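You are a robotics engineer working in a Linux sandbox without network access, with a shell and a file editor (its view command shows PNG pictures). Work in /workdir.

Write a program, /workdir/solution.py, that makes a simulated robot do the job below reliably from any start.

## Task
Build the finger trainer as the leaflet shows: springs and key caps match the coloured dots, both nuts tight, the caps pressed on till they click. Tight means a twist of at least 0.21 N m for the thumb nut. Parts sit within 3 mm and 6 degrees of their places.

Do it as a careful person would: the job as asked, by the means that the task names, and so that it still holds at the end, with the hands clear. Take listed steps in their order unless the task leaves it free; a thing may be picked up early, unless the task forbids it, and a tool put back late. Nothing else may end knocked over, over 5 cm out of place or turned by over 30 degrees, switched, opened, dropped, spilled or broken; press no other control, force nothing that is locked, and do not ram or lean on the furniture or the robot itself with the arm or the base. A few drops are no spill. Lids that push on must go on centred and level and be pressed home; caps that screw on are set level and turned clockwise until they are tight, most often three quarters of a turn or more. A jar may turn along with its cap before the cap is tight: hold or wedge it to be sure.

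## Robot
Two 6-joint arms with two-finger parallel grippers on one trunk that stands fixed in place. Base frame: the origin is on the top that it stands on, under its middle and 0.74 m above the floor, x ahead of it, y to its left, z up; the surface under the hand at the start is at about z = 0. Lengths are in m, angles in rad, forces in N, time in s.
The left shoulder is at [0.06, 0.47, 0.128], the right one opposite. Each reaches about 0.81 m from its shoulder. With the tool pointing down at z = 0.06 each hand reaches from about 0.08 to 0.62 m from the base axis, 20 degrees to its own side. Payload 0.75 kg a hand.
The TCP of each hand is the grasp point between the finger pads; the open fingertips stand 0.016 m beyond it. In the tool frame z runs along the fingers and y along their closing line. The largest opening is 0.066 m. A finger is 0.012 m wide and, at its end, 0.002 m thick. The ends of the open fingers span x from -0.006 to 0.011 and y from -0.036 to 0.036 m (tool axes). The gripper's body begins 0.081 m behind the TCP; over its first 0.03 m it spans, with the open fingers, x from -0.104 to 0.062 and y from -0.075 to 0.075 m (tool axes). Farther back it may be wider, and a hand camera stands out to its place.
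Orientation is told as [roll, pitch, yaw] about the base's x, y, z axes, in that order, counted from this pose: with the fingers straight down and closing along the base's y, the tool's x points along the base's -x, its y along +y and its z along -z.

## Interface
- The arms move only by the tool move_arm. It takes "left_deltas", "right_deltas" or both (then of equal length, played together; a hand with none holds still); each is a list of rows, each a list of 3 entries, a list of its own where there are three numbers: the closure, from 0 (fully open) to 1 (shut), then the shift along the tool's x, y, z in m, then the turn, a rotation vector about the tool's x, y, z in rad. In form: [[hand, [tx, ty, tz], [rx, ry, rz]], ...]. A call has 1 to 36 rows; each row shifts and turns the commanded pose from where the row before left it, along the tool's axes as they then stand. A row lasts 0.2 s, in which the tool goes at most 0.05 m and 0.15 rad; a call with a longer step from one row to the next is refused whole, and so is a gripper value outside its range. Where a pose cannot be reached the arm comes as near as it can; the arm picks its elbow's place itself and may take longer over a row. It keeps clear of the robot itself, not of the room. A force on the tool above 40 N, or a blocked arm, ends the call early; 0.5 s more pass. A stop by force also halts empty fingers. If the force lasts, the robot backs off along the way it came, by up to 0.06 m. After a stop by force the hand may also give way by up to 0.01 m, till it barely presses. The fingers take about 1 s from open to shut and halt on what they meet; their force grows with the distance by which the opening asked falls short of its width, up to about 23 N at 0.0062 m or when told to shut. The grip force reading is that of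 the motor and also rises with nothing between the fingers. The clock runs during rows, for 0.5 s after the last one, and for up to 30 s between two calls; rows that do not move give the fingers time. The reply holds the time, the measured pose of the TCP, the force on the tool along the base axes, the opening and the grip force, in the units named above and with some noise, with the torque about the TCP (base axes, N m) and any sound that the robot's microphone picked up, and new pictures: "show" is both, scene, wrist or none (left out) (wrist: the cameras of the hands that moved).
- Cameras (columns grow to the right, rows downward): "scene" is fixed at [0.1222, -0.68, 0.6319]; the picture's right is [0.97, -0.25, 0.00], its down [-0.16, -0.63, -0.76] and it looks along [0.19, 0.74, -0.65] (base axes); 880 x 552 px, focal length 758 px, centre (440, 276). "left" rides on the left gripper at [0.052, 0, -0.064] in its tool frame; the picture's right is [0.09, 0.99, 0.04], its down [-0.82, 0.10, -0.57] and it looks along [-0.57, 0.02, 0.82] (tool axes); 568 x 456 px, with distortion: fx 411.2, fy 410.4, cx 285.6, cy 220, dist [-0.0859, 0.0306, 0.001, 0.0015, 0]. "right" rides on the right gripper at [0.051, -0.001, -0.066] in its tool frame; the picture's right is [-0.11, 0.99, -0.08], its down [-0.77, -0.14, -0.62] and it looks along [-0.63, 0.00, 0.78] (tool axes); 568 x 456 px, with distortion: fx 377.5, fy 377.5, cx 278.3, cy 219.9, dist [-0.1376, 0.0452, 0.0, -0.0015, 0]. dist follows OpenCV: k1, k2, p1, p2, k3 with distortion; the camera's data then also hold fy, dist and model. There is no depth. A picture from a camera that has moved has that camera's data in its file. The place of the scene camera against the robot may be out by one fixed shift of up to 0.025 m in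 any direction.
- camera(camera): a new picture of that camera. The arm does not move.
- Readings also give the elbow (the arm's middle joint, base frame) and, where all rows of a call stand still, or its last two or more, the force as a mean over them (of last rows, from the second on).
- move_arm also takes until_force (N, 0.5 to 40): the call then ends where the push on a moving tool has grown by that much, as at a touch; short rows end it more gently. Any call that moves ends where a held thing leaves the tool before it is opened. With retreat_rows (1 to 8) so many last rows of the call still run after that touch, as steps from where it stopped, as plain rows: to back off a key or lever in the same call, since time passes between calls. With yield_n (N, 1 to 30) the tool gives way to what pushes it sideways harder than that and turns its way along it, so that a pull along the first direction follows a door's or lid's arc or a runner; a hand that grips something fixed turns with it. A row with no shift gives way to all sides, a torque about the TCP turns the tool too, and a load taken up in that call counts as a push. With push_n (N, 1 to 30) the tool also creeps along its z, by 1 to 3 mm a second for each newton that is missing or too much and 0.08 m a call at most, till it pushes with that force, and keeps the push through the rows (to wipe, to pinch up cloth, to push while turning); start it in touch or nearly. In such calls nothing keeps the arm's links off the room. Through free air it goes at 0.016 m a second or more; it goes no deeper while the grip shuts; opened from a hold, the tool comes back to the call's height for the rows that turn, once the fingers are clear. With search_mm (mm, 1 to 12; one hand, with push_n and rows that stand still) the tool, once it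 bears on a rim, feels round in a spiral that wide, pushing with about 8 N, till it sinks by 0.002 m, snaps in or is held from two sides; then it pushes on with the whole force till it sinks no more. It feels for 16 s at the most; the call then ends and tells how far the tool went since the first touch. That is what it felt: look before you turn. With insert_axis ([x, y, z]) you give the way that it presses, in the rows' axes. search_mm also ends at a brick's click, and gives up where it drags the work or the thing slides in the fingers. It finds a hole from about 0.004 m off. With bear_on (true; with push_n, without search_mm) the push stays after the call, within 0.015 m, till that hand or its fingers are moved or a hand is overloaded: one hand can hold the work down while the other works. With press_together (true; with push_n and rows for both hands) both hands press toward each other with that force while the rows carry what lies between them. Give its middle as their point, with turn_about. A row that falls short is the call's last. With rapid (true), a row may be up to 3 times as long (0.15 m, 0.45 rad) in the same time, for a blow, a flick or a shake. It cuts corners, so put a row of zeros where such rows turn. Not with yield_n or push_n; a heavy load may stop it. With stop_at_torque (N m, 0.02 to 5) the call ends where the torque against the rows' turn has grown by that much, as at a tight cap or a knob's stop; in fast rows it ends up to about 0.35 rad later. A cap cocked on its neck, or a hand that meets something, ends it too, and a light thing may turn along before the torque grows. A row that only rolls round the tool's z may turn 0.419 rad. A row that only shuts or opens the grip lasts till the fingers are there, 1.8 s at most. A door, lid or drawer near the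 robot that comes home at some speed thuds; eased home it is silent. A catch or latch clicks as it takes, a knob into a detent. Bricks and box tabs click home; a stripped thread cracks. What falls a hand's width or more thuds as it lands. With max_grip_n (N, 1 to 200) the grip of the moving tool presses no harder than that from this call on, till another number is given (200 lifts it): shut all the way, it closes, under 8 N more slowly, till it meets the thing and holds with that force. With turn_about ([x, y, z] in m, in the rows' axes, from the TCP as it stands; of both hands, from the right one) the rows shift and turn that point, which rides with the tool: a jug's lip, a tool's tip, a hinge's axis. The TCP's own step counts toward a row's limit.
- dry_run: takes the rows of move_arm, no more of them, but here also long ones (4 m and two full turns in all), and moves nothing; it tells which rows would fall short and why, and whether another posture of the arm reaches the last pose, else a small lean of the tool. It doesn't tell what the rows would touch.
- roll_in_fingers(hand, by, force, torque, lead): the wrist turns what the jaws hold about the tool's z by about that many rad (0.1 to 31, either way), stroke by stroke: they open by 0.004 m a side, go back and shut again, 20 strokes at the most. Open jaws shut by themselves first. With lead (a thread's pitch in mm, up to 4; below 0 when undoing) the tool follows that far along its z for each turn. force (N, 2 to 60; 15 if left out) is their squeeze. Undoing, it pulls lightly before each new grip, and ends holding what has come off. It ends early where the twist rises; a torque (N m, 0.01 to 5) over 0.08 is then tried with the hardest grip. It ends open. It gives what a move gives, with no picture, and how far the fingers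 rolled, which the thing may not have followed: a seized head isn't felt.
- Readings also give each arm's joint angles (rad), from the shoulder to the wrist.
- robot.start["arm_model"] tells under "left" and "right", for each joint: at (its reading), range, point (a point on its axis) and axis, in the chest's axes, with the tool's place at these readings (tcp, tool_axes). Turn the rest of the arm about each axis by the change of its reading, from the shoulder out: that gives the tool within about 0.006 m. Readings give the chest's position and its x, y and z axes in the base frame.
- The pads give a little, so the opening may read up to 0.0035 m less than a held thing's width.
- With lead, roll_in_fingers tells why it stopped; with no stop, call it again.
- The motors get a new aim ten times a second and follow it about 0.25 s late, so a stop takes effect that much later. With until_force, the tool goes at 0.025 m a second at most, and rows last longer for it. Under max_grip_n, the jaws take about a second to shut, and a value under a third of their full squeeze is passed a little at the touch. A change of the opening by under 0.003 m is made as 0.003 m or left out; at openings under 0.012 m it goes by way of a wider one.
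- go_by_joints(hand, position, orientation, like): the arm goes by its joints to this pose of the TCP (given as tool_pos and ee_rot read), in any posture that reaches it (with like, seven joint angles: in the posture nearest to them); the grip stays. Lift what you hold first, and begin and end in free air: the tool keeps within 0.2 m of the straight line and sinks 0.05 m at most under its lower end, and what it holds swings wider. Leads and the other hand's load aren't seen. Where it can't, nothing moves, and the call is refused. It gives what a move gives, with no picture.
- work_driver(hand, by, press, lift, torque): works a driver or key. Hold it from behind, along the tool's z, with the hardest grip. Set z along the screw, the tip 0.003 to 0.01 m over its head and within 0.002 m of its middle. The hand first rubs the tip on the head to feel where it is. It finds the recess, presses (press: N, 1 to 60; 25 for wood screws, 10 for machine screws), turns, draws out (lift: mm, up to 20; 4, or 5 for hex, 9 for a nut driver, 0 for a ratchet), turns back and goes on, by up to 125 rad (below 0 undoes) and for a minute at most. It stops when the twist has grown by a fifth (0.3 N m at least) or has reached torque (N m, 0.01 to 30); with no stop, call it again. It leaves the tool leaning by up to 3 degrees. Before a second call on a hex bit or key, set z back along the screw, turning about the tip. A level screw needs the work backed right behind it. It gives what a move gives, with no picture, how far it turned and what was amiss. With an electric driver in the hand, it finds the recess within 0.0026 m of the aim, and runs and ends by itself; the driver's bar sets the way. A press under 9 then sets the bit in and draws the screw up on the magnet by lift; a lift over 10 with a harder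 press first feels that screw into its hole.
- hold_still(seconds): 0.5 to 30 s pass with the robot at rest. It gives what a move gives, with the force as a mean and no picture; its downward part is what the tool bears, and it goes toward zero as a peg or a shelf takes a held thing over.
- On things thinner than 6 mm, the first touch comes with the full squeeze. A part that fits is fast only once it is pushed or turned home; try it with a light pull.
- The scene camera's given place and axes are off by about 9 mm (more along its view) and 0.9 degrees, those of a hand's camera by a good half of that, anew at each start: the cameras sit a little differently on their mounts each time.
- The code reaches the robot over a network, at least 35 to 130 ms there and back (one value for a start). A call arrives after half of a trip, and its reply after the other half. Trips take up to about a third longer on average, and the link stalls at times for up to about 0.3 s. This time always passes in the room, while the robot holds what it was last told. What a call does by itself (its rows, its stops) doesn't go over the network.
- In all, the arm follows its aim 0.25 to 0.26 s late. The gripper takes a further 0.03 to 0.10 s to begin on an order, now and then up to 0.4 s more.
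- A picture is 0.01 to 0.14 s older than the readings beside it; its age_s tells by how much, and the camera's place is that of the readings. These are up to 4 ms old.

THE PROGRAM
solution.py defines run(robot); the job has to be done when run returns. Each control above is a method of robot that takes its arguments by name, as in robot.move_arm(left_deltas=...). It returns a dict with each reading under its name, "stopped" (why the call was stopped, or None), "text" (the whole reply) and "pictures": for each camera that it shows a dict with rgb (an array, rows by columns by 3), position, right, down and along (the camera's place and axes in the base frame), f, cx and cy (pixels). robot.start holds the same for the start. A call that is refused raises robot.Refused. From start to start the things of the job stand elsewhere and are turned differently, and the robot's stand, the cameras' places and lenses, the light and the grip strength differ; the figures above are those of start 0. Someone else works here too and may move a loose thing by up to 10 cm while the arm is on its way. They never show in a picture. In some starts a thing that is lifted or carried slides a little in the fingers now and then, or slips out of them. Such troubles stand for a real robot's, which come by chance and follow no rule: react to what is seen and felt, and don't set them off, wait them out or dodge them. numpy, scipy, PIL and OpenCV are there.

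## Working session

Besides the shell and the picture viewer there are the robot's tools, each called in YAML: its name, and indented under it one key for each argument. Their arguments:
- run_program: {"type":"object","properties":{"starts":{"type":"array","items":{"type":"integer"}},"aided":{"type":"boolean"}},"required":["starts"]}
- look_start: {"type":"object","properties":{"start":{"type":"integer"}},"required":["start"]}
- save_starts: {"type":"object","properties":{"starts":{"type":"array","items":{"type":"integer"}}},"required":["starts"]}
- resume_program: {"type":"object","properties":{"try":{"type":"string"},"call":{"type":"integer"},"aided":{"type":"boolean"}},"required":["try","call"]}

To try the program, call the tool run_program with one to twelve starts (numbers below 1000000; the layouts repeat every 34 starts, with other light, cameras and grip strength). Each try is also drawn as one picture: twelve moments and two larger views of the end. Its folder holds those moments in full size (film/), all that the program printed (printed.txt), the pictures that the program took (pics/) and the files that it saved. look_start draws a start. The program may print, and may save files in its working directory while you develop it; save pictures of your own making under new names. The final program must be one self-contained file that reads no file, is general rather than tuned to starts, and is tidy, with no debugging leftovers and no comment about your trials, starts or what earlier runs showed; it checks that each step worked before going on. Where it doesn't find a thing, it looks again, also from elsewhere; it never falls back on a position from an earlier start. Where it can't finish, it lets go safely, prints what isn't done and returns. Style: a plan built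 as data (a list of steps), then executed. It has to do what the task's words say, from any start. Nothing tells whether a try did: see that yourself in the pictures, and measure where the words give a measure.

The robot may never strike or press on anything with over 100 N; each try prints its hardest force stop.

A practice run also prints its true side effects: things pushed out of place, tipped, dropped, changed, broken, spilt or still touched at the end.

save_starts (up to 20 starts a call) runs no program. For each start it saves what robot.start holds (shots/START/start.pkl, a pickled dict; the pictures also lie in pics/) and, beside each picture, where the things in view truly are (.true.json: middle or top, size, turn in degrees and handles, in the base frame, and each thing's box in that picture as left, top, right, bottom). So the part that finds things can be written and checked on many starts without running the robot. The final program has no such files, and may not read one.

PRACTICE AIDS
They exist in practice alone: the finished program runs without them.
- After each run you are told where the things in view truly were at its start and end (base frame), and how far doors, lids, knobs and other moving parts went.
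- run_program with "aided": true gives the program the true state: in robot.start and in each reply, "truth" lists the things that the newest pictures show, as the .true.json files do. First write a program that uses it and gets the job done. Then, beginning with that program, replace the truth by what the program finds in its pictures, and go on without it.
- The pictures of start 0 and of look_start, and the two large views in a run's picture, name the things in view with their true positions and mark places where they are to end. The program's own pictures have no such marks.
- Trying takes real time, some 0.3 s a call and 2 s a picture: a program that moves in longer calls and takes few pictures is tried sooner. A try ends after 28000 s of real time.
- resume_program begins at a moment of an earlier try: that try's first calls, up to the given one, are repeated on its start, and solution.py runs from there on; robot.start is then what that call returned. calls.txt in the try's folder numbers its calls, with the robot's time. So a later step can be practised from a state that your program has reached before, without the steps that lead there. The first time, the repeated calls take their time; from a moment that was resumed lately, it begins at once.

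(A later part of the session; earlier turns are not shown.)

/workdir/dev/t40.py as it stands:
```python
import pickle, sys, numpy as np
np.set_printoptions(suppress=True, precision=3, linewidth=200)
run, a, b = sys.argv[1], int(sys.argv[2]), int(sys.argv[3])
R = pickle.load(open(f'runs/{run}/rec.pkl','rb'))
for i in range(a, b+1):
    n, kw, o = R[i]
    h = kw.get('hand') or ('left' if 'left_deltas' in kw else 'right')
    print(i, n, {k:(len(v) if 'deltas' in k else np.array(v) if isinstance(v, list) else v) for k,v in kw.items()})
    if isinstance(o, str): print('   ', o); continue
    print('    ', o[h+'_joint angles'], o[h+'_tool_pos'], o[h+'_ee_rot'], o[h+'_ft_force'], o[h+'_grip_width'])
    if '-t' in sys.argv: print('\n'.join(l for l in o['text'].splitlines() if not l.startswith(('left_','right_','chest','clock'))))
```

```bash
cd /workdir; grep -n 'STEP\|TROUBLE\|WRENCHED' runs/028_start42/log.txt | tail -30; dev/lg 028_start42 0 99999 | grep -n 'stroke\| nut \|WRENCH\|tighten' | head -120
```

```text
995:[1230 1621] STEP audit
1010:[1233 1632] STEP free_hand
1012:[1233 1632] STEP survey
1016:[1258 1687] STEP tighten yellow nut
1180:[1522 1942] TROUBLE tighten yellow nut the nut does not run down
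1182:[1522 1942] STEP check_hand
1184:[1523 1942] STEP audit
1199:[1526 1954] STEP free_hand
1201:[1526 1954] STEP survey
1205:[1551 2009] STEP tighten yellow nut
1271:[1659 2126] TROUBLE tighten yellow nut the nut is not where it was
1273:[1659 2126] STEP check_hand
1275:[1660 2128] STEP audit
1290:[1663 2139] STEP free_hand
1292:[1663 2139] STEP survey
1296:[1688 2198] STEP tighten yellow nut
1321:[1731 -1] TROUBLE tighten yellow nut the nut is not where it was
1323:[1731 -1] STEP check_hand
1325:[1732 2295] STEP audit
1340:[1735 2307] STEP free_hand
1342:[1735 2307] STEP survey
1346:[1760 2362] STEP tighten yellow nut
1357:[1778 -1] TROUBLE tighten yellow nut the nut is not where it was
1359:[1778 -1] STEP check_hand
1361:[1779 2412] STEP audit
1376:[1782 2423] STEP free_hand
1378:[1782 2423] STEP survey
1382:[1807 2479] STEP check_hand
1384:[1808 2483] STEP free_hand
1386:[1808 2483] STEP withdraw
22:[51 135] found nut yellow [402.7 -300.12 9.68] 0 0.74
29:[51 135] found nut yellow [258.07 -226.56 9.81] 0 0.64
188:[530 818] seat nut yellow False [-3.74 1.81 -0 -0.23 0.41 -0.19] 0.05 0.0 312
189:[530 818] seat nut yellow False [-8.93 -3.24 -0 -0.58 1.09 0.96] 0.15 0.04 229
202:[530 818] MOVE nut yellow right [258.07 -226.56 9.81] tilt 0 pitch -10 cost 0.3 
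210:[561 856] STEP tighten yellow nut
211:[563 865] nut [0.35 -0.07 -1.01] rise 7.05 hand [-4.79 0.05 50.58] 0.78
212:[572 875] stroke 2.84 0.06 0.3
213:[575 -1] nut [2.06 0.11 -0.86] rise 5.06 hand [0.61 -0.78 23.64] 0.73
214:[578 885] stroke 2.83 0.02 1.4
215:[581 -1] nut [-0.12 0.16 0.06] rise 3.98 hand [0.78 -1.73 22.71] 0.74
216:[584 896] stroke 2.83 0.05 0.6
217:[587 -1] nut [0.18 0.06 -0.35] rise 2.5 hand [0.78 -1.68 22.4 ] 0.77
218:[591 919] stroke 2.84 0.04 -0.7
219:[594 -1] nut [0.25 -0.5 0.4 ] rise 1.77 hand [0.92 -1.3 21.69] 0.74
220:[598 941] stroke 2.84 0.04 -0.6
221:[601 -1] nut [-0.36 0.06 -0.06] rise 0.58 hand [0.68 -0.63 20.16] 0.71
223:[605 957] stroke 0.1 -0.02 -3.6
224:[609 967] nut [0.48 -0.3 0.01] rise 0.01 hand [2.58 2.95 62.35] 0.73
239:[636 988] WRENCHED 0.37 tips 4.6 14
243:[643 1003] seat nut yellow True [5.83 -26.96 -0 0.57 -0.01 0.83] 0.74 0.63 295
244:[643 1003] seat nut yellow False [-3.09 -4.25 0 -0.65 1.88 0.95] 0.16 0.04 229
257:[643 1003] MOVE nut yellow right [402.7 -300.12 9.68] tilt 0 pitch -20 cost 0.6 
265:[671 1045] STEP tighten yellow nut
266:[672 1051] nut [0.27 -0.24 -1.25] rise 6.81 hand [1.13 -0.74 57.92] 0.74
268:[686 1063] stroke -1.44 -0.19 -5.9
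269:[690 1070] nut [-0.87 -0.42 -0.78] rise 5.75 hand [-1.16 -0.61 58.3 ] 0.78
271:[704 1082] stroke -2.83 0.16 -9.8
272:[708 1087] nut [-1.61 -0.32 -0.33] rise 5.41 hand [1.72 0.23 56.13] 0.76
274:[722 1098] stroke -2.81 -0.17 -9.7
275:[726 1104] nut [-0.8 -0.22 -0.3 ] rise 5.11 hand [-0.06 -1.25 56.64] 0.78
277:[740 1115] stroke -2.75 -0.23 -10.5
278:[744 1121] nut [-0.07 -0.17 -0.04] rise 5.04 hand [0.42 -0.58 56.21] 0.78
280:[758 1132] stroke -2.66 -0.09 -7.0
281:[762 1137] nut [-2.72 -0.47 0.05] rise 5.05 hand [0.93 -0.7 55.6 ] 0.77
283:[776 1149] stroke -2.4 -0.05 -9.0
284:[780 1154] nut [-3.02 -0.53 0.01] rise 4.97 hand [3.96 0.02 57 ] 0.76
286:[794 1166] stroke -2.79 -0.06 -9.0
287:[798 1170] nut [-0.74 -0.18 0.03] rise 4.99 hand [-0.38 -0 57.88] 0.75
289:[812 1182] stroke -2.78 -0.1 -8.7
290:[816 1187] nut [-1 -0.19 0.08] rise 5.05 hand [2.42 1.9 55.62] 0.76
292:[830 1198] stroke -2.36 -0.05 -9.2
293:[834 1204] nut [-3.64 -0.41 0.08] rise 5.03 hand [3.87 -0.39 56.25] 0.75
295:[848 1215] stroke -2.8 -0.04 -7.0
296:[852 1220] nut [-0.69 0.07 -0.02] rise 5.0 hand [1.07 -0.05 54.79] 0.77
298:[866 1231] stroke -2.78 -0.05 -8.4
299:[870 1236] nut [-1.04 -0.38 0.02] rise 5.01 hand [-0.08 -0.08 57.09] 0.77
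301:[884 1248] stroke -2.77 -0.07 -9.1
302:[888 1252] nut [-0.43 0.05 -0.02] rise 4.97 hand [0.66 0.28 56.12] 0.75
304:[902 1264] stroke -2.75 -0.23 -11.2
305:[906 1270] nut [-4.05 -1.35 -0.11] rise 4.84 hand [4.21 1.22 56.27] 0.77
307:[920 1281] stroke -2.75 -0.26 -10.1
308:[924 1287] nut [0.08 -0.28 0.05] rise 4.87 hand [-0.24 0.5 57.55] 0.76
309:[934 1294] TROUBLE tighten yellow nut the nut does not run down
315:[938 1306] seat nut yellow True [4.67 -21.92 -0.01 -0.1 -0.14 0.13] 0.73 0.62 277
316:[938 1306] seat nut yellow True [3.57 -3.68 0 0.01 0.31 1.41] 0.73 0.64 230
334:[963 1361] STEP tighten yellow nut
335:[965 1380] nut [-0.43 0.32 -0.1 ] rise 4.77 hand [-0.23 -2.1 54.88] 0.78
337:[979 1391] stroke -2.66 -0.24 -5.9
338:[983 1396] nut [-2.4 -0.75 0.28] rise 5.01 hand [3.36 -0.94 53.92] 0.78
340:[997 1408] stroke -2.42 -0.17 -7.2
341:[1001 1414] nut [-0.33 0.03 -0 ] rise 4.92 hand [1.7 -1.37 54.81] 0.75
343:[1015 1425] stroke -2.8 -0.06 -7.2
344:[1019 1430] nut [-1.26 -0.11 -0.08] rise 4.83 hand [2.47 0.73 55.91] 0.76
346:[1033 1441] stroke -2.76 -0.19 -10.3
347:[1037 1446] nut [-1.64 -0.48 0.08] rise 4.89 hand [1.02 1.12 55.46] 0.78
349:[1051 1458] stroke -2.76 -0.26 -9.6
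350:[1055 1463] nut [-4.17 -1.17 0.05] rise 4.92 hand [4.5 0.09 55.93] 0.73
352:[1069 1474] stroke -2.76 -0.18 -11.6
353:[1073 1480] nut [-1.18 -0 0 ] rise 4.91 hand [2.61 0.09 55.97] 0.75
355:[1087 1491] stroke -2.3 -0.08 -11.6
356:[1091 1497] nut [-2.16 0.07 0.16] rise 4.96 hand [2.07 -2.07 55.71] 0.75
358:[1105 1508] stroke -2.8 -0.04 -9.9
359:[1109 1513] nut [-1.46 -0.38 0.04] rise 4.99 hand [1.46 0.9 57.2 ] 0.75
361:[1123 1524] stroke -2.83 0.04 -9.3
362:[1127 1529] nut [-0.79 -0.3 -0.07] rise 4.91 hand [0.16 -0.5 56.87] 0.75
364:[1141 1541] stroke -2.81 0.05 -9.8
365:[1145 1546] nut [-1.95 0.15 0.07] rise 4.98 hand [1.91 -0.44 55.92] 0.77
367:[1160 1558] stroke -2.81 0.09 -3.9
368:[1164 1563] nut [-0.8 0.08 0.09] rise 5.06 hand [-0.07 -0.02 56.24] 0.77
370:[1178 1574] stroke -2.83 -0.03 -9.0
371:[1182 1579] nut [-2.57 -0 0.13] rise 5.19 hand [1.81 -0.62 56.52] 0.78
373:[1196 1590] stroke -2.83 -0.05 -11.8
374:[1200 1595] nut [-3.59 -0.97 0.01] rise 5.19 hand [4.21 1.05 56.72] 0.77
376:[1215 1607] stroke -2.82 -0.03 -10.0
377:[1219 1612] nut [-0.6 0.16 0.01] rise 5.2 hand [-0.45 0.21 55.05] 0.77
378:[1229 1620] TROUBLE tighten yellow nut the nut does not run down
384:[1233 1632] seat nut yellow True [2.97 -17.16 0 -0.02 -0.05 0.41] 0.75 0.65 244
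385:[1233 1632] seat nut yellow True [5.35 -2.44 0 0.11 0.14 1.3 ] 0.73 0.64 223
403:[1258 1687] STEP tighten yellow nut
404:[1260 1706] nut [-0.43 0.39 -0.15] rise 5.05 hand [0.08 -0.56 54.4 ] 0.76
406:[1274 1718] stroke -2.81 -0.03 -8.6
407:[1278 1722] nut [-2.6 -0.41 0.06] rise 5.1 hand [3.69 1.33 56.74] 0.77
409:[1292 1734] stroke -2.8 -0.02 -12.0
410:[1296 1739] nut [-1.8 -0.58 -0.02] rise 5.07 hand [2.81 -0.07 55.18] 0.76
412:[1310 1750] stroke -2.8 -0.03 -8.1
413:[1314 1755] nut [-2.86 -1.09 -0.04] rise 5.02 hand [3.4 0.32 56.56] 0.76
415:[1328 1766] stroke -2.8 0.0 -11.2
416:[1332 1771] nut [-3.81 -1.75 0.01] rise 5.02 hand [4.52 1.88 56.35] 0.77
418:[1346 1782] stroke -2.78 -0.04 -10.3
419:[1350 1787] nut [-2.32 -0.55 -0.04] rise 4.97 hand [3.25 -0.38 57.23] 0.77
421:[1364 1799] stroke -2.78 -0.06 -9.5
422:[1368 1804] nut [-3.3 -1.44 0.19] rise 5.15 hand [2.86 0.67 55.86] 0.77
424:[1382 1815] stroke -2.78 -0.04 -11.3
425:[1386 1820] nut [-3.44 -1.56 0.07] rise 5.2 hand [4.22 2.14 55.8 ] 0.75
427:[1400 1831] stroke -2.77 0.01 -12.2
428:[1404 1836] nut [-1.6 -0.65 -0.16] rise 5.03 hand [1.34 0.18 56.9 ] 0.76
430:[1418 1848] stroke -2.77 -0.03 -12.1
431:[1422 1852] nut [-3.81 -1.63 0.17] rise 5.18 hand [3.66 1.91 57.06] 0.77
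433:[1436 1864] stroke -2.77 -0.03 -10.8
434:[1440 1868] nut [-2.37 -1.32 0.05] rise 5.22 hand [3.04 0.75 54.92] 0.78
436:[1454 1880] stroke -2.77 -0.09 -9.6
437:[1458 1885] nut [0.04 0.3 0.04] rise 5.25 hand [0.72 -0.26 56.21] 0.78
439:[1472 1896] stroke -2.77 0.0 -9.9
440:[1476 1901] nut [-1.63 -1.64 -0.06] rise 5.17 hand [1.57 1.88 56.19] 0.76
442:[1490 1912] stroke -2.77 -0.08 -11.0
443:[1494 1918] nut [-2.28 -0.96 0.14] rise 5.3 hand [1.17 0.94 56.88] 0.77
445:[1508 1929] stroke -2.75 -0.07 -7.9
446:[1512 1934] nut [-2.17 -2.46 -0.09] rise 5.19 hand [2.13 2.81 55.68] 0.78
447:[1522 1942] TROUBLE tighten yellow nut the nut does not run down
```

```bash
cd /workdir; dev/lg 028_start42 643 712 -s; python dev/t40.py 028_start42 682 706 -t | cut -c1-420
```

```text
[643 1003] base again [-0 -0 -17.68 -0.53 -1.91 0.03] 0.39500940078103763
[643 1003] seat nut yellow True [5.83 -26.96 -0 0.57 -0.01 0.83] 0.74 0.63 295
[643 1003] seat nut yellow False [-3.09 -4.25 0 -0.65 1.88 0.95] 0.16 0.04 229
[643 1003] seat cap black False [1 2.13 -0 0.98 0.19 -0.19] 0.1 0.02 164
[643 1003] pin [1.01 -0.7 ] 0.6
[643 1003] seat cap blue False [2.2 -2.62 0 -0.96 -0.35 -0.22] 0.14 0.07 162
[643 1003] pin [0.65 0.37] 0.41
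[643 1003] seat cap green False [-0.77 3.75 0 0.54 0.4 -1.79] 0.15 0.03 154
[643 1003] pin [0.69 0.61] 0.42
[643 1003] seat cap red False [1.37 1.27 0 0.19 -0.55 0.64] 0.15 0.06 154
[643 1003] pin [-0.76 -0.52] 0.37
[643 1003] seat cap yellow False [-2.86 1.2 -0 0.21 0.89 0.6 ] 0.13 0.06 152
[643 1003] pin [0.52 0.8 ] 0.44
[643 1003] CHECKPOINT
[643 1003] STEP mount yellow nut
[643 1003] MOVE nut yellow right [402.7 -300.12 9.68] tilt 0 pitch -20 cost 0.6 
[644 1015] hover [0 0.58 0 0.07 0.04 -0.02] 0.75 0.67 96
[646 1018] sink [0.68 0.28 10.87] [3 7 -4] 3.9
[647 1018] sink [0.18 0.32 8.06] [2 7 -2] 4.6
[648 1019] sink [0.26 -0.53 5.77] [1 3 6] 3.5
[649 1020] sink [-0.06 -0.95 4.07] [3 -0 6] 3.5
[650 1020] sink [-0.34 0.55 1.07] [3 1 1] 4.0
[651 1021] gripped 0.0257 0.0256 33.5 [-0.89 0.98 -0.72 0.91 -0.11 -0.93]
[653 1028] in hand [-2.65 4.95 0 0.12 0.23 -0.43] 0.75 0.58 74 0.0257 
[653 1028] base [-1.24 -2.39 7.57 -0.49 -0.17 -0.07] 0.69 176
[655 1031] sink [-0.57 -0.2 19.87] [-5 16 -3] 3.6
[656 1031] sink [0.7 -0.41 17.64] [-2 3 0] 4.3
[657 1032] sink [-0.03 0.25 15.84] [-4 2 5] 4.9
[658 1033] sink [0.05 0.33 14.24] [-4 2 5] 4.9
[659 1034] sink [-0 0.24 11.23] [-1 2 7] 3.9
[660 1034] sink [-0.32 0.04 9.03] [-3 7 -5] 3.8
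[661 1035] sink [-0.28 -0.08 7.82] [-3 5 -5] 4.5
[662 1036] sink [-0.49 -0.1 5.61] [-3 5 -5] 4.2
[663 1037] sink [0.17 0.02 4.02] [4 3 1] 4.9
[664 1037] sink [0.17 0.04 2.81] [3 3 1] 4.5
[665 1038] sink [0.02 -0.08 1.11] [4 3 3] 3.0
[666 1039] sink [-0.12 0.43 -1.6 ] [2 5 4] 6.0
[667 1040] sink [-0.05 0.36 -1.7 ] [2 5 4] 14.0
[667 1040] landed [-0.31 0.19 -1.7 ] 14.0
[671 1045] placed [-1.02 -2.42 -0 0.47 -0.14 -1.28] 0.75 0.66 97
[671 1045] CHECKPOINT
[671 1045] STEP tighten yellow nut
[672 1051] nut [0.27 -0.24 -1.25] rise 6.81 hand [1.13 -0.74 57.92] 0.74
[674 1053] sink [0.15 -0.65 18.19] [-1 1 4] 4.6
[675 1053] sink [0.84 -0.05 15.59] [-1 1 4] 3.6
[676 1054] sink [-0.7 0.26 12.89] [0 -1 6] 4.5
[677 1055] sink [0.08 0.32 10.87] [-2 5 3] 3.9
[678 1056] sink [0.35 0.32 7.67] [-2 3 1] 3.8
[679 1056] sink [-0.36 0.26 5.47] [-2 3 0] 4.1
[680 1057] sink [0.17 0.31 2.85] [-2 5 0] 3.9
[681 1058] sink [-0.8 0.56 -0.15] [-2 4 -2] 4.7
[685 1062] STOPPED stopped in row 5 (right hand): the torque grew by the amount asked; the commanded pose is now the measured one
[686 1063] stroke -1.44 -0.19 -5.9
[690 1070] nut [-0.87 -0.42 -0.78] rise 5.75 hand [-1.16 -0.61 58.3 ] 0.78
[692 1072] sink [-0.88 0.15 17.06] [-4 4 3] 3.8
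[693 1073] sink [-0.78 -0.4 14.75] [-4 4 -0] 3.1
[694 1074] sink [0.26 -0.61 11.73] [1 3 -5] 3.4
[695 1075] sink [0.34 -0.53 9.32] [1 3 -5] 4.5
[696 1076] sink [0.64 0.71 6.72] [-1 6 2] 4.2
[697 1076] sink [0.78 0.43 4.21] [-1 8 2] 4.2
[698 1077] sink [-0.22 -0.52 1.7 ] [-1 8 4] 3.9
[699 1078] sink [-0.21 -0.43 -1.19] [-2 1 1] 2.6
[703 1081] STOPPED stopped in row 2 (right hand): the torque grew by the amount asked; the commanded pose is now the measured one
[704 1082] stroke -2.83 0.16 -9.8
[708 1087] nut [-1.61 -0.32 -0.33] rise 5.41 hand [1.72 0.23 56.13] 0.76
[710 1088] sink [-0.56 -0.45 15.79] [-1 3 -6] 3.6
[711 1089] sink [-0.16 0.58 13.5 ] [-3 -3 3] 4.0
[712 1090] sink [0.09 0.66 11.39] [-1 -1 3] 3.9
682 move_arm {'right_deltas': 1}
     [0.873, 0.145, 0.0, 1.874, 0.003, 1.108, -2.85] [0.3011, -0.1819, 0.0868] [-0.009, 0.012, -2.564] [-2.6, -1.9, -0.9] 0.0377
right joints allow a turn about the tool's z of: [5.934, -0.175]
683 move_arm {'right_deltas': 1}
     [0.871, 0.145, 0.0, 1.874, 0.01, 1.112, -2.854] [0.3, -0.1819, 0.0869] [-0.012, 0.009, -2.564] [-0.8, 0.3, 3.4] 0.0253
right joints allow a turn about the tool's z of: [5.934, -0.175]
684 move_arm {'right_deltas': 1}
     [0.871, 0.145, 0.0, 1.874, 0.01, 1.11, -2.855] [0.3001, -0.1819, 0.0869] [-0.012, 0.009, -2.562] [-1.1, 1.0, 5.8] 0.0253
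right joints allow a turn about the tool's z of: [5.934, -0.175]
685 move_arm {'right_deltas': 15, 'stop_at_torque': 0.15}
     [0.873, 0.147, 0.0, 1.871, 0.012, 1.105, -1.417] [0.3006, -0.1796, 0.0865] [-0.018, -0.014, 2.285] [-1.8, -0.9, 2.3] 0.0243
right joints allow a turn about the tool's z of: [4.363, -1.571]
stopped in row 5 (right hand): the torque grew by the amount asked; the commanded pose is now the measured one
686 move_arm {'right_deltas': 1}
     [0.873, 0.147, 0.0, 1.871, 0.014, 1.107, -1.442] [0.3003, -0.1797, 0.0866] [-0.016, -0.016, 2.307] [-1.3, 0.2, -5.9] 0.024
right joints allow a turn about the tool's z of: [4.363, -1.571]
687 move_arm {'right_deltas': 1}
     [0.873, 0.147, 0.0, 1.871, 0.014, 1.107, -1.443] [0.3003, -0.1797, 0.0866] [-0.016, -0.016, 2.309] [0.3, 1.0, -0.1] 0.037
right joints allow a turn about the tool's z of: [4.363, -1.571]
688 move_arm {'right_deltas': 4}
     [0.88, 0.058, 0.0, 1.728, 0.007, 1.321, -1.471] [0.2992, -0.1789, 0.1607] [-0.035, -0.012, 2.349] [1.3, 0.2, -5.4] 0.037
right joints allow a turn about the tool's z of: [4.538, -1.571]
689 go_by_joints {'hand': 'right', 'position': array([ 0.3  , -0.179,  0.172]), 'orientation': array([-0.058, -0.018,  2.314]), 'like': array([ 0.876,  0.035,  0.   ,  1.716,  0.011,  1.33 , -1.44 ])}
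     [0.878, 0.058, 0.0, 1.728, 0.009, 1.325, -1.445] [0.2989, -0.1794, 0.161] [-0.03, -0.014, 2.322] [2.2, 3.9, 1.1] 0.037

690 move_arm {'right_deltas': 15, 'show': 'wrist'}
     [0.876, 0.096, 0.0, 1.81, 0.002, 1.215, -2.841] [0.3, -0.1815, 0.1225] [-0.007, 0.019, -2.567] [0.2, 1.4, 4.4] 0.037
right joints allow a turn about the tool's z of: [5.76, -0.175]
691 move_arm {'right_deltas': 3}
     [0.874, 0.112, 0.0, 1.847, 0.002, 1.162, -2.843] [0.2998, -0.1825, 0.1068] [-0.007, 0.019, -2.567] [0.2, 0.4, 3.7] 0.037
right joints allow a turn about the tool's z of: [5.76, -0.175]
692 move_arm {'right_deltas': 1}
     [0.874, 0.12, 0.0, 1.848, 0.002, 1.154, -2.843] [0.3005, -0.1816, 0.1028] [-0.007, 0.017, -2.567] [0.2, 1.7, 3.8] 0.037
right joints allow a turn about the tool's z of: [5.76, -0.175]
693 move_arm {'right_deltas': 1}
     [0.873, 0.124, 0.0, 1.852, 0.002, 1.148, -2.847] [0.301, -0.1819, 0.1005] [-0.007, 0.017, -2.564] [-0.3, 0.3, 3.1] 0.037
right joints allow a turn about the tool's z of: [5.76, -0.175]
694 move_arm {'right_deltas': 1}
     [0.869, 0.131, 0.0, 1.854, 0.009, 1.138, -2.859] [0.3019, -0.1813, 0.0975] [-0.012, 0.016, -2.559] [0.8, 0.4, 3.4] 0.037
right joints allow a turn about the tool's z of: [5.76, -0.175]
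695 move_arm {'right_deltas': 1}
     [0.869, 0.134, 0.0, 1.857, 0.009, 1.131, -2.859] [0.3019, -0.1812, 0.0951] [-0.012, 0.016, -2.559] [1.1, 1.0, 4.5] 0.037
right joints allow a turn about the tool's z of: [5.76, -0.175]
696 move_arm {'right_deltas': 1}
     [0.874, 0.136, 0.0, 1.864, 0.005, 1.119, -2.845] [0.3011, -0.1802, 0.0925] [-0.01, 0.019, -2.567] [1.5, -0.6, 4.2] 0.037
right joints allow a turn about the tool's z of: [5.76, -0.175]
697 move_arm {'right_deltas': 1}
     [0.873, 0.14, 0.0, 1.869, 0.005, 1.11, -2.845] [0.3014, -0.1803, 0.09] [-0.01, 0.021, -2.567] [-0.3, 1.2, 4.2] 0.037
right joints allow a turn about the tool's z of: [5.76, -0.175]
698 move_arm {'right_deltas': 1}
     [0.871, 0.141, 0.0, 1.876, 0.005, 1.101, -2.845] [0.3015, -0.1817, 0.0875] [-0.01, 0.021, -2.569] [0.5, 1.3, 3.9] 0.037
right joints allow a turn about the tool's z of: [5.76, -0.175]
699 move_arm {'right_deltas': 1}
     [0.871, 0.148, 0.0, 1.878, 0.005, 1.1, -2.848] [0.3015, -0.1816, 0.0846] [-0.009, 0.014, -2.566] [-0.4, -2.1, 2.6] 0.037
right joints allow a turn about the tool's z of: [5.76, -0.175]
700 move_arm {'right_deltas': 1}
     [0.871, 0.148, 0.0, 1.876, 0.005, 1.108, -2.85] [0.3004, -0.1829, 0.0844] [-0.007, 0.005, -2.566] [-4.2, -5.4, -0.9] 0.037
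right joints allow a turn about the tool's z of: [5.76, -0.175]
701 move_arm {'right_deltas': 1}
     [0.873, 0.148, 0.0, 1.876, 0.007, 1.107, -2.85] [0.2997, -0.1821, 0.0844] [-0.009, 0.007, -2.564] [-1.1, -2.0, 2.8] 0.025
right joints allow a turn about the tool's z of: [5.76, -0.175]
702 move_arm {'right_deltas': 1}
     [0.873, 0.148, 0.0, 1.876, 0.007, 1.107, -2.85] [0.2997, -0.1821, 0.0844] [-0.009, 0.007, -2.564] [-0.6, -1.4, 3.7] 0.025
right joints allow a turn about the tool's z of: [5.76, -0.175]
703 move_arm {'right_deltas': 15, 'stop_at_torque': 0.15}
     [0.874, 0.148, 0.0, 1.876, 0.007, 1.107, -2.808] [0.2997, -0.1821, 0.0844] [-0.008, 0.005, -2.606] [0.6, 1.3, 2.0] 0.025
right joints allow a turn about the tool's z of: [5.76, -0.175]
stopped in row 2 (right hand): the torque grew by the amount asked; the commanded pose is now the measured one
704 move_arm {'right_deltas': 1}
     [0.873, 0.148, 0.0, 1.876, 0.012, 1.114, -2.833] [0.2982, -0.1823, 0.0844] [-0.01, 0.0, -2.583] [-2.8, 1.1, -9.8] 0.0245
right joints allow a turn about the tool's z of: [5.76, -0.175]
705 move_arm {'right_deltas': 1}
     [0.873, 0.148, 0.0, 1.876, 0.01, 1.117, -2.831] [0.298, -0.1832, 0.0846] [-0.009, -0.005, -2.585] [-2.1, -1.5, -4.2] 0.0375
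right joints allow a turn about the tool's z of: [5.76, -0.175]
706 move_arm {'right_deltas': 4}
     [0.874, 0.052, 0.0, 1.733, 0.01, 1.34, -2.843] [0.2971, -0.1839, 0.161] [-0.014, 0.012, -2.571] [0.1, 0.2, -5.4] 0.0375
right joints allow a turn about the tool's z of: [5.76, -0.175]
```

```bash
cd /workdir; ls runs/028_start42 | head -30; cat dev/t40.py; cat dev/raw.py
```

```text
calls.txt
ck115.pkl
ck1229.pkl
ck1230.pkl
ck1233.pkl
ck1258.pkl
ck152.pkl
ck1522.pkl
ck1523.pkl
ck1526.pkl
ck1551.pkl
ck1659.pkl
ck1660.pkl
ck1663.pkl
ck1688.pkl
ck1731.pkl
ck1732.pkl
ck1735.pkl
ck1760.pkl
ck1778.pkl
ck1779.pkl
ck1782.pkl
ck179.pkl
ck1807.pkl
ck1808.pkl
ck1809.pkl
ck220.pkl
ck250.pkl
ck26.pkl
ck282.pkl
import pickle, sys, numpy as np
np.set_printoptions(suppress=True, precision=3, linewidth=200)
run, a, b = sys.argv[1], int(sys.argv[2]), int(sys.argv[3])
R = pickle.load(open(f'runs/{run}/rec.pkl','rb'))
for i in range(a, b+1):
    n, kw, o = R[i]
    h = kw.get('hand') or ('left' if 'left_deltas' in kw else 'right')
    print(i, n, {k:(len(v) if 'deltas' in k else np.array(v) if isinstance(v, list) else v) for k,v in kw.items()})
    if isinstance(o, str): print('   ', o); continue
    print('    ', o[h+'_joint angles'], o[h+'_tool_pos'], o[h+'_ee_rot'], o[h+'_ft_force'], o[h+'_grip_width'])
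    if '-t' in sys.argv: print('\n'.join(l for l in o['text'].splitlines() if not l.startswith(('left_','right_','chest','clock'))))
import pickle,sys,numpy as np,cv2
# raw.py run:call ...  whole wrist pictures
ims=[]
for a in sys.argv[1:]:
    r,n=a.split(':');o=next(x[2] for x in pickle.load(open(f'/workdir/runs/{r}/rec.pkl','rb'))[int(n):] if x[2]['pictures'])
    im=cv2.resize(cv2.imdecode(list(o['pictures'].values())[0]['rgb'],1),(500,400),interpolation=cv2.INTER_AREA);cv2.putText(im,a,(3,14),0,.5,(255,0,0));ims.append(im)
c=min(3,len(ims))
while len(ims)%c: ims.append(ims[0]*0)
cv2.imwrite('/workdir/view/a.png',np.vstack([np.hstack(ims[i:i+c]) for i in range(0,len(ims),c)])[...,::-1])
```

```bash
cd /workdir; ls runs/028_start42 | grep -v '^ck'; python dev/raw.py 028_start42:672 028_start42:690 028_start42:708 028_start42:936 028_start42:937 028_start42:938; python - <<'E'
import pickle
R=pickle.load(open('/workdir/runs/028_start42/rec.pkl','rb'))
for i,(n,kw,o) in enumerate(R):
    if not isinstance(o,str) and o.get('heard'): print(i,n,o.get('heard'))
E
python dev/t40.py 028_start42 666 671 -t | cut -c1-300
```

```text
calls.txt
film
film.png
ims.pkl
log.txt
pics
printed.txt
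rec.pkl
solution.py
666 move_arm {'right_deltas': 1}
     [0.857, -0.035, 0.0, 2.157, 0.045, 0.658, -0.072] [0.3013, -0.1824, 0.0863] [0.016, -0.365, 0.893] [0.1, -0.2, 6.0] 0.0257
right joints allow a turn about the tool's z of: [3.142, -2.967]
667 move_arm {'right_deltas': 1}
     [0.857, -0.035, 0.0, 2.157, 0.045, 0.656, -0.072] [0.3014, -0.1824, 0.0862] [0.016, -0.365, 0.893] [-3.7, -4.4, 14.0] 0.0257
right joints allow a turn about the tool's z of: [3.142, -2.967]
668 move_arm {'right_deltas': 1}
     [0.857, -0.035, 0.0, 2.157, 0.047, 0.656, -0.072] [0.3014, -0.1824, 0.0862] [0.016, -0.365, 0.893] [-2.5, -0.9, -0.4] 0.0257
right joints allow a turn about the tool's z of: [3.142, -2.967]
669 move_arm {'right_deltas': 1}
     [0.852, -0.035, 0.0, 2.157, 0.059, 0.665, -0.084] [0.3006, -0.1835, 0.0854] [0.023, -0.358, 0.892] [-4.5, -3.9, -1.5] 0.0328
right joints allow a turn about the tool's z of: [3.142, -2.967]
670 move_arm {'right_deltas': 5}
     [0.853, -0.08, 0.0, 2.103, 0.054, 0.763, -0.08] [0.3007, -0.1828, 0.1134] [0.023, -0.358, 0.897] [0.1, 0.1, -5.3] 0.0328
right joints allow a turn about the tool's z of: [3.142, -2.967]
671 move_arm {'right_deltas': 8, 'show': 'wrist'}
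     [0.859, -0.129, 0.0, 1.916, 0.031, 1.344, -0.038] [0.2614, -0.2273, 0.1695] [0.031, -0.012, 0.889] [-3.4, -5.8, -4.2] 0.0658
right joints allow a turn about the tool's z of: [2.967, -2.967]
```

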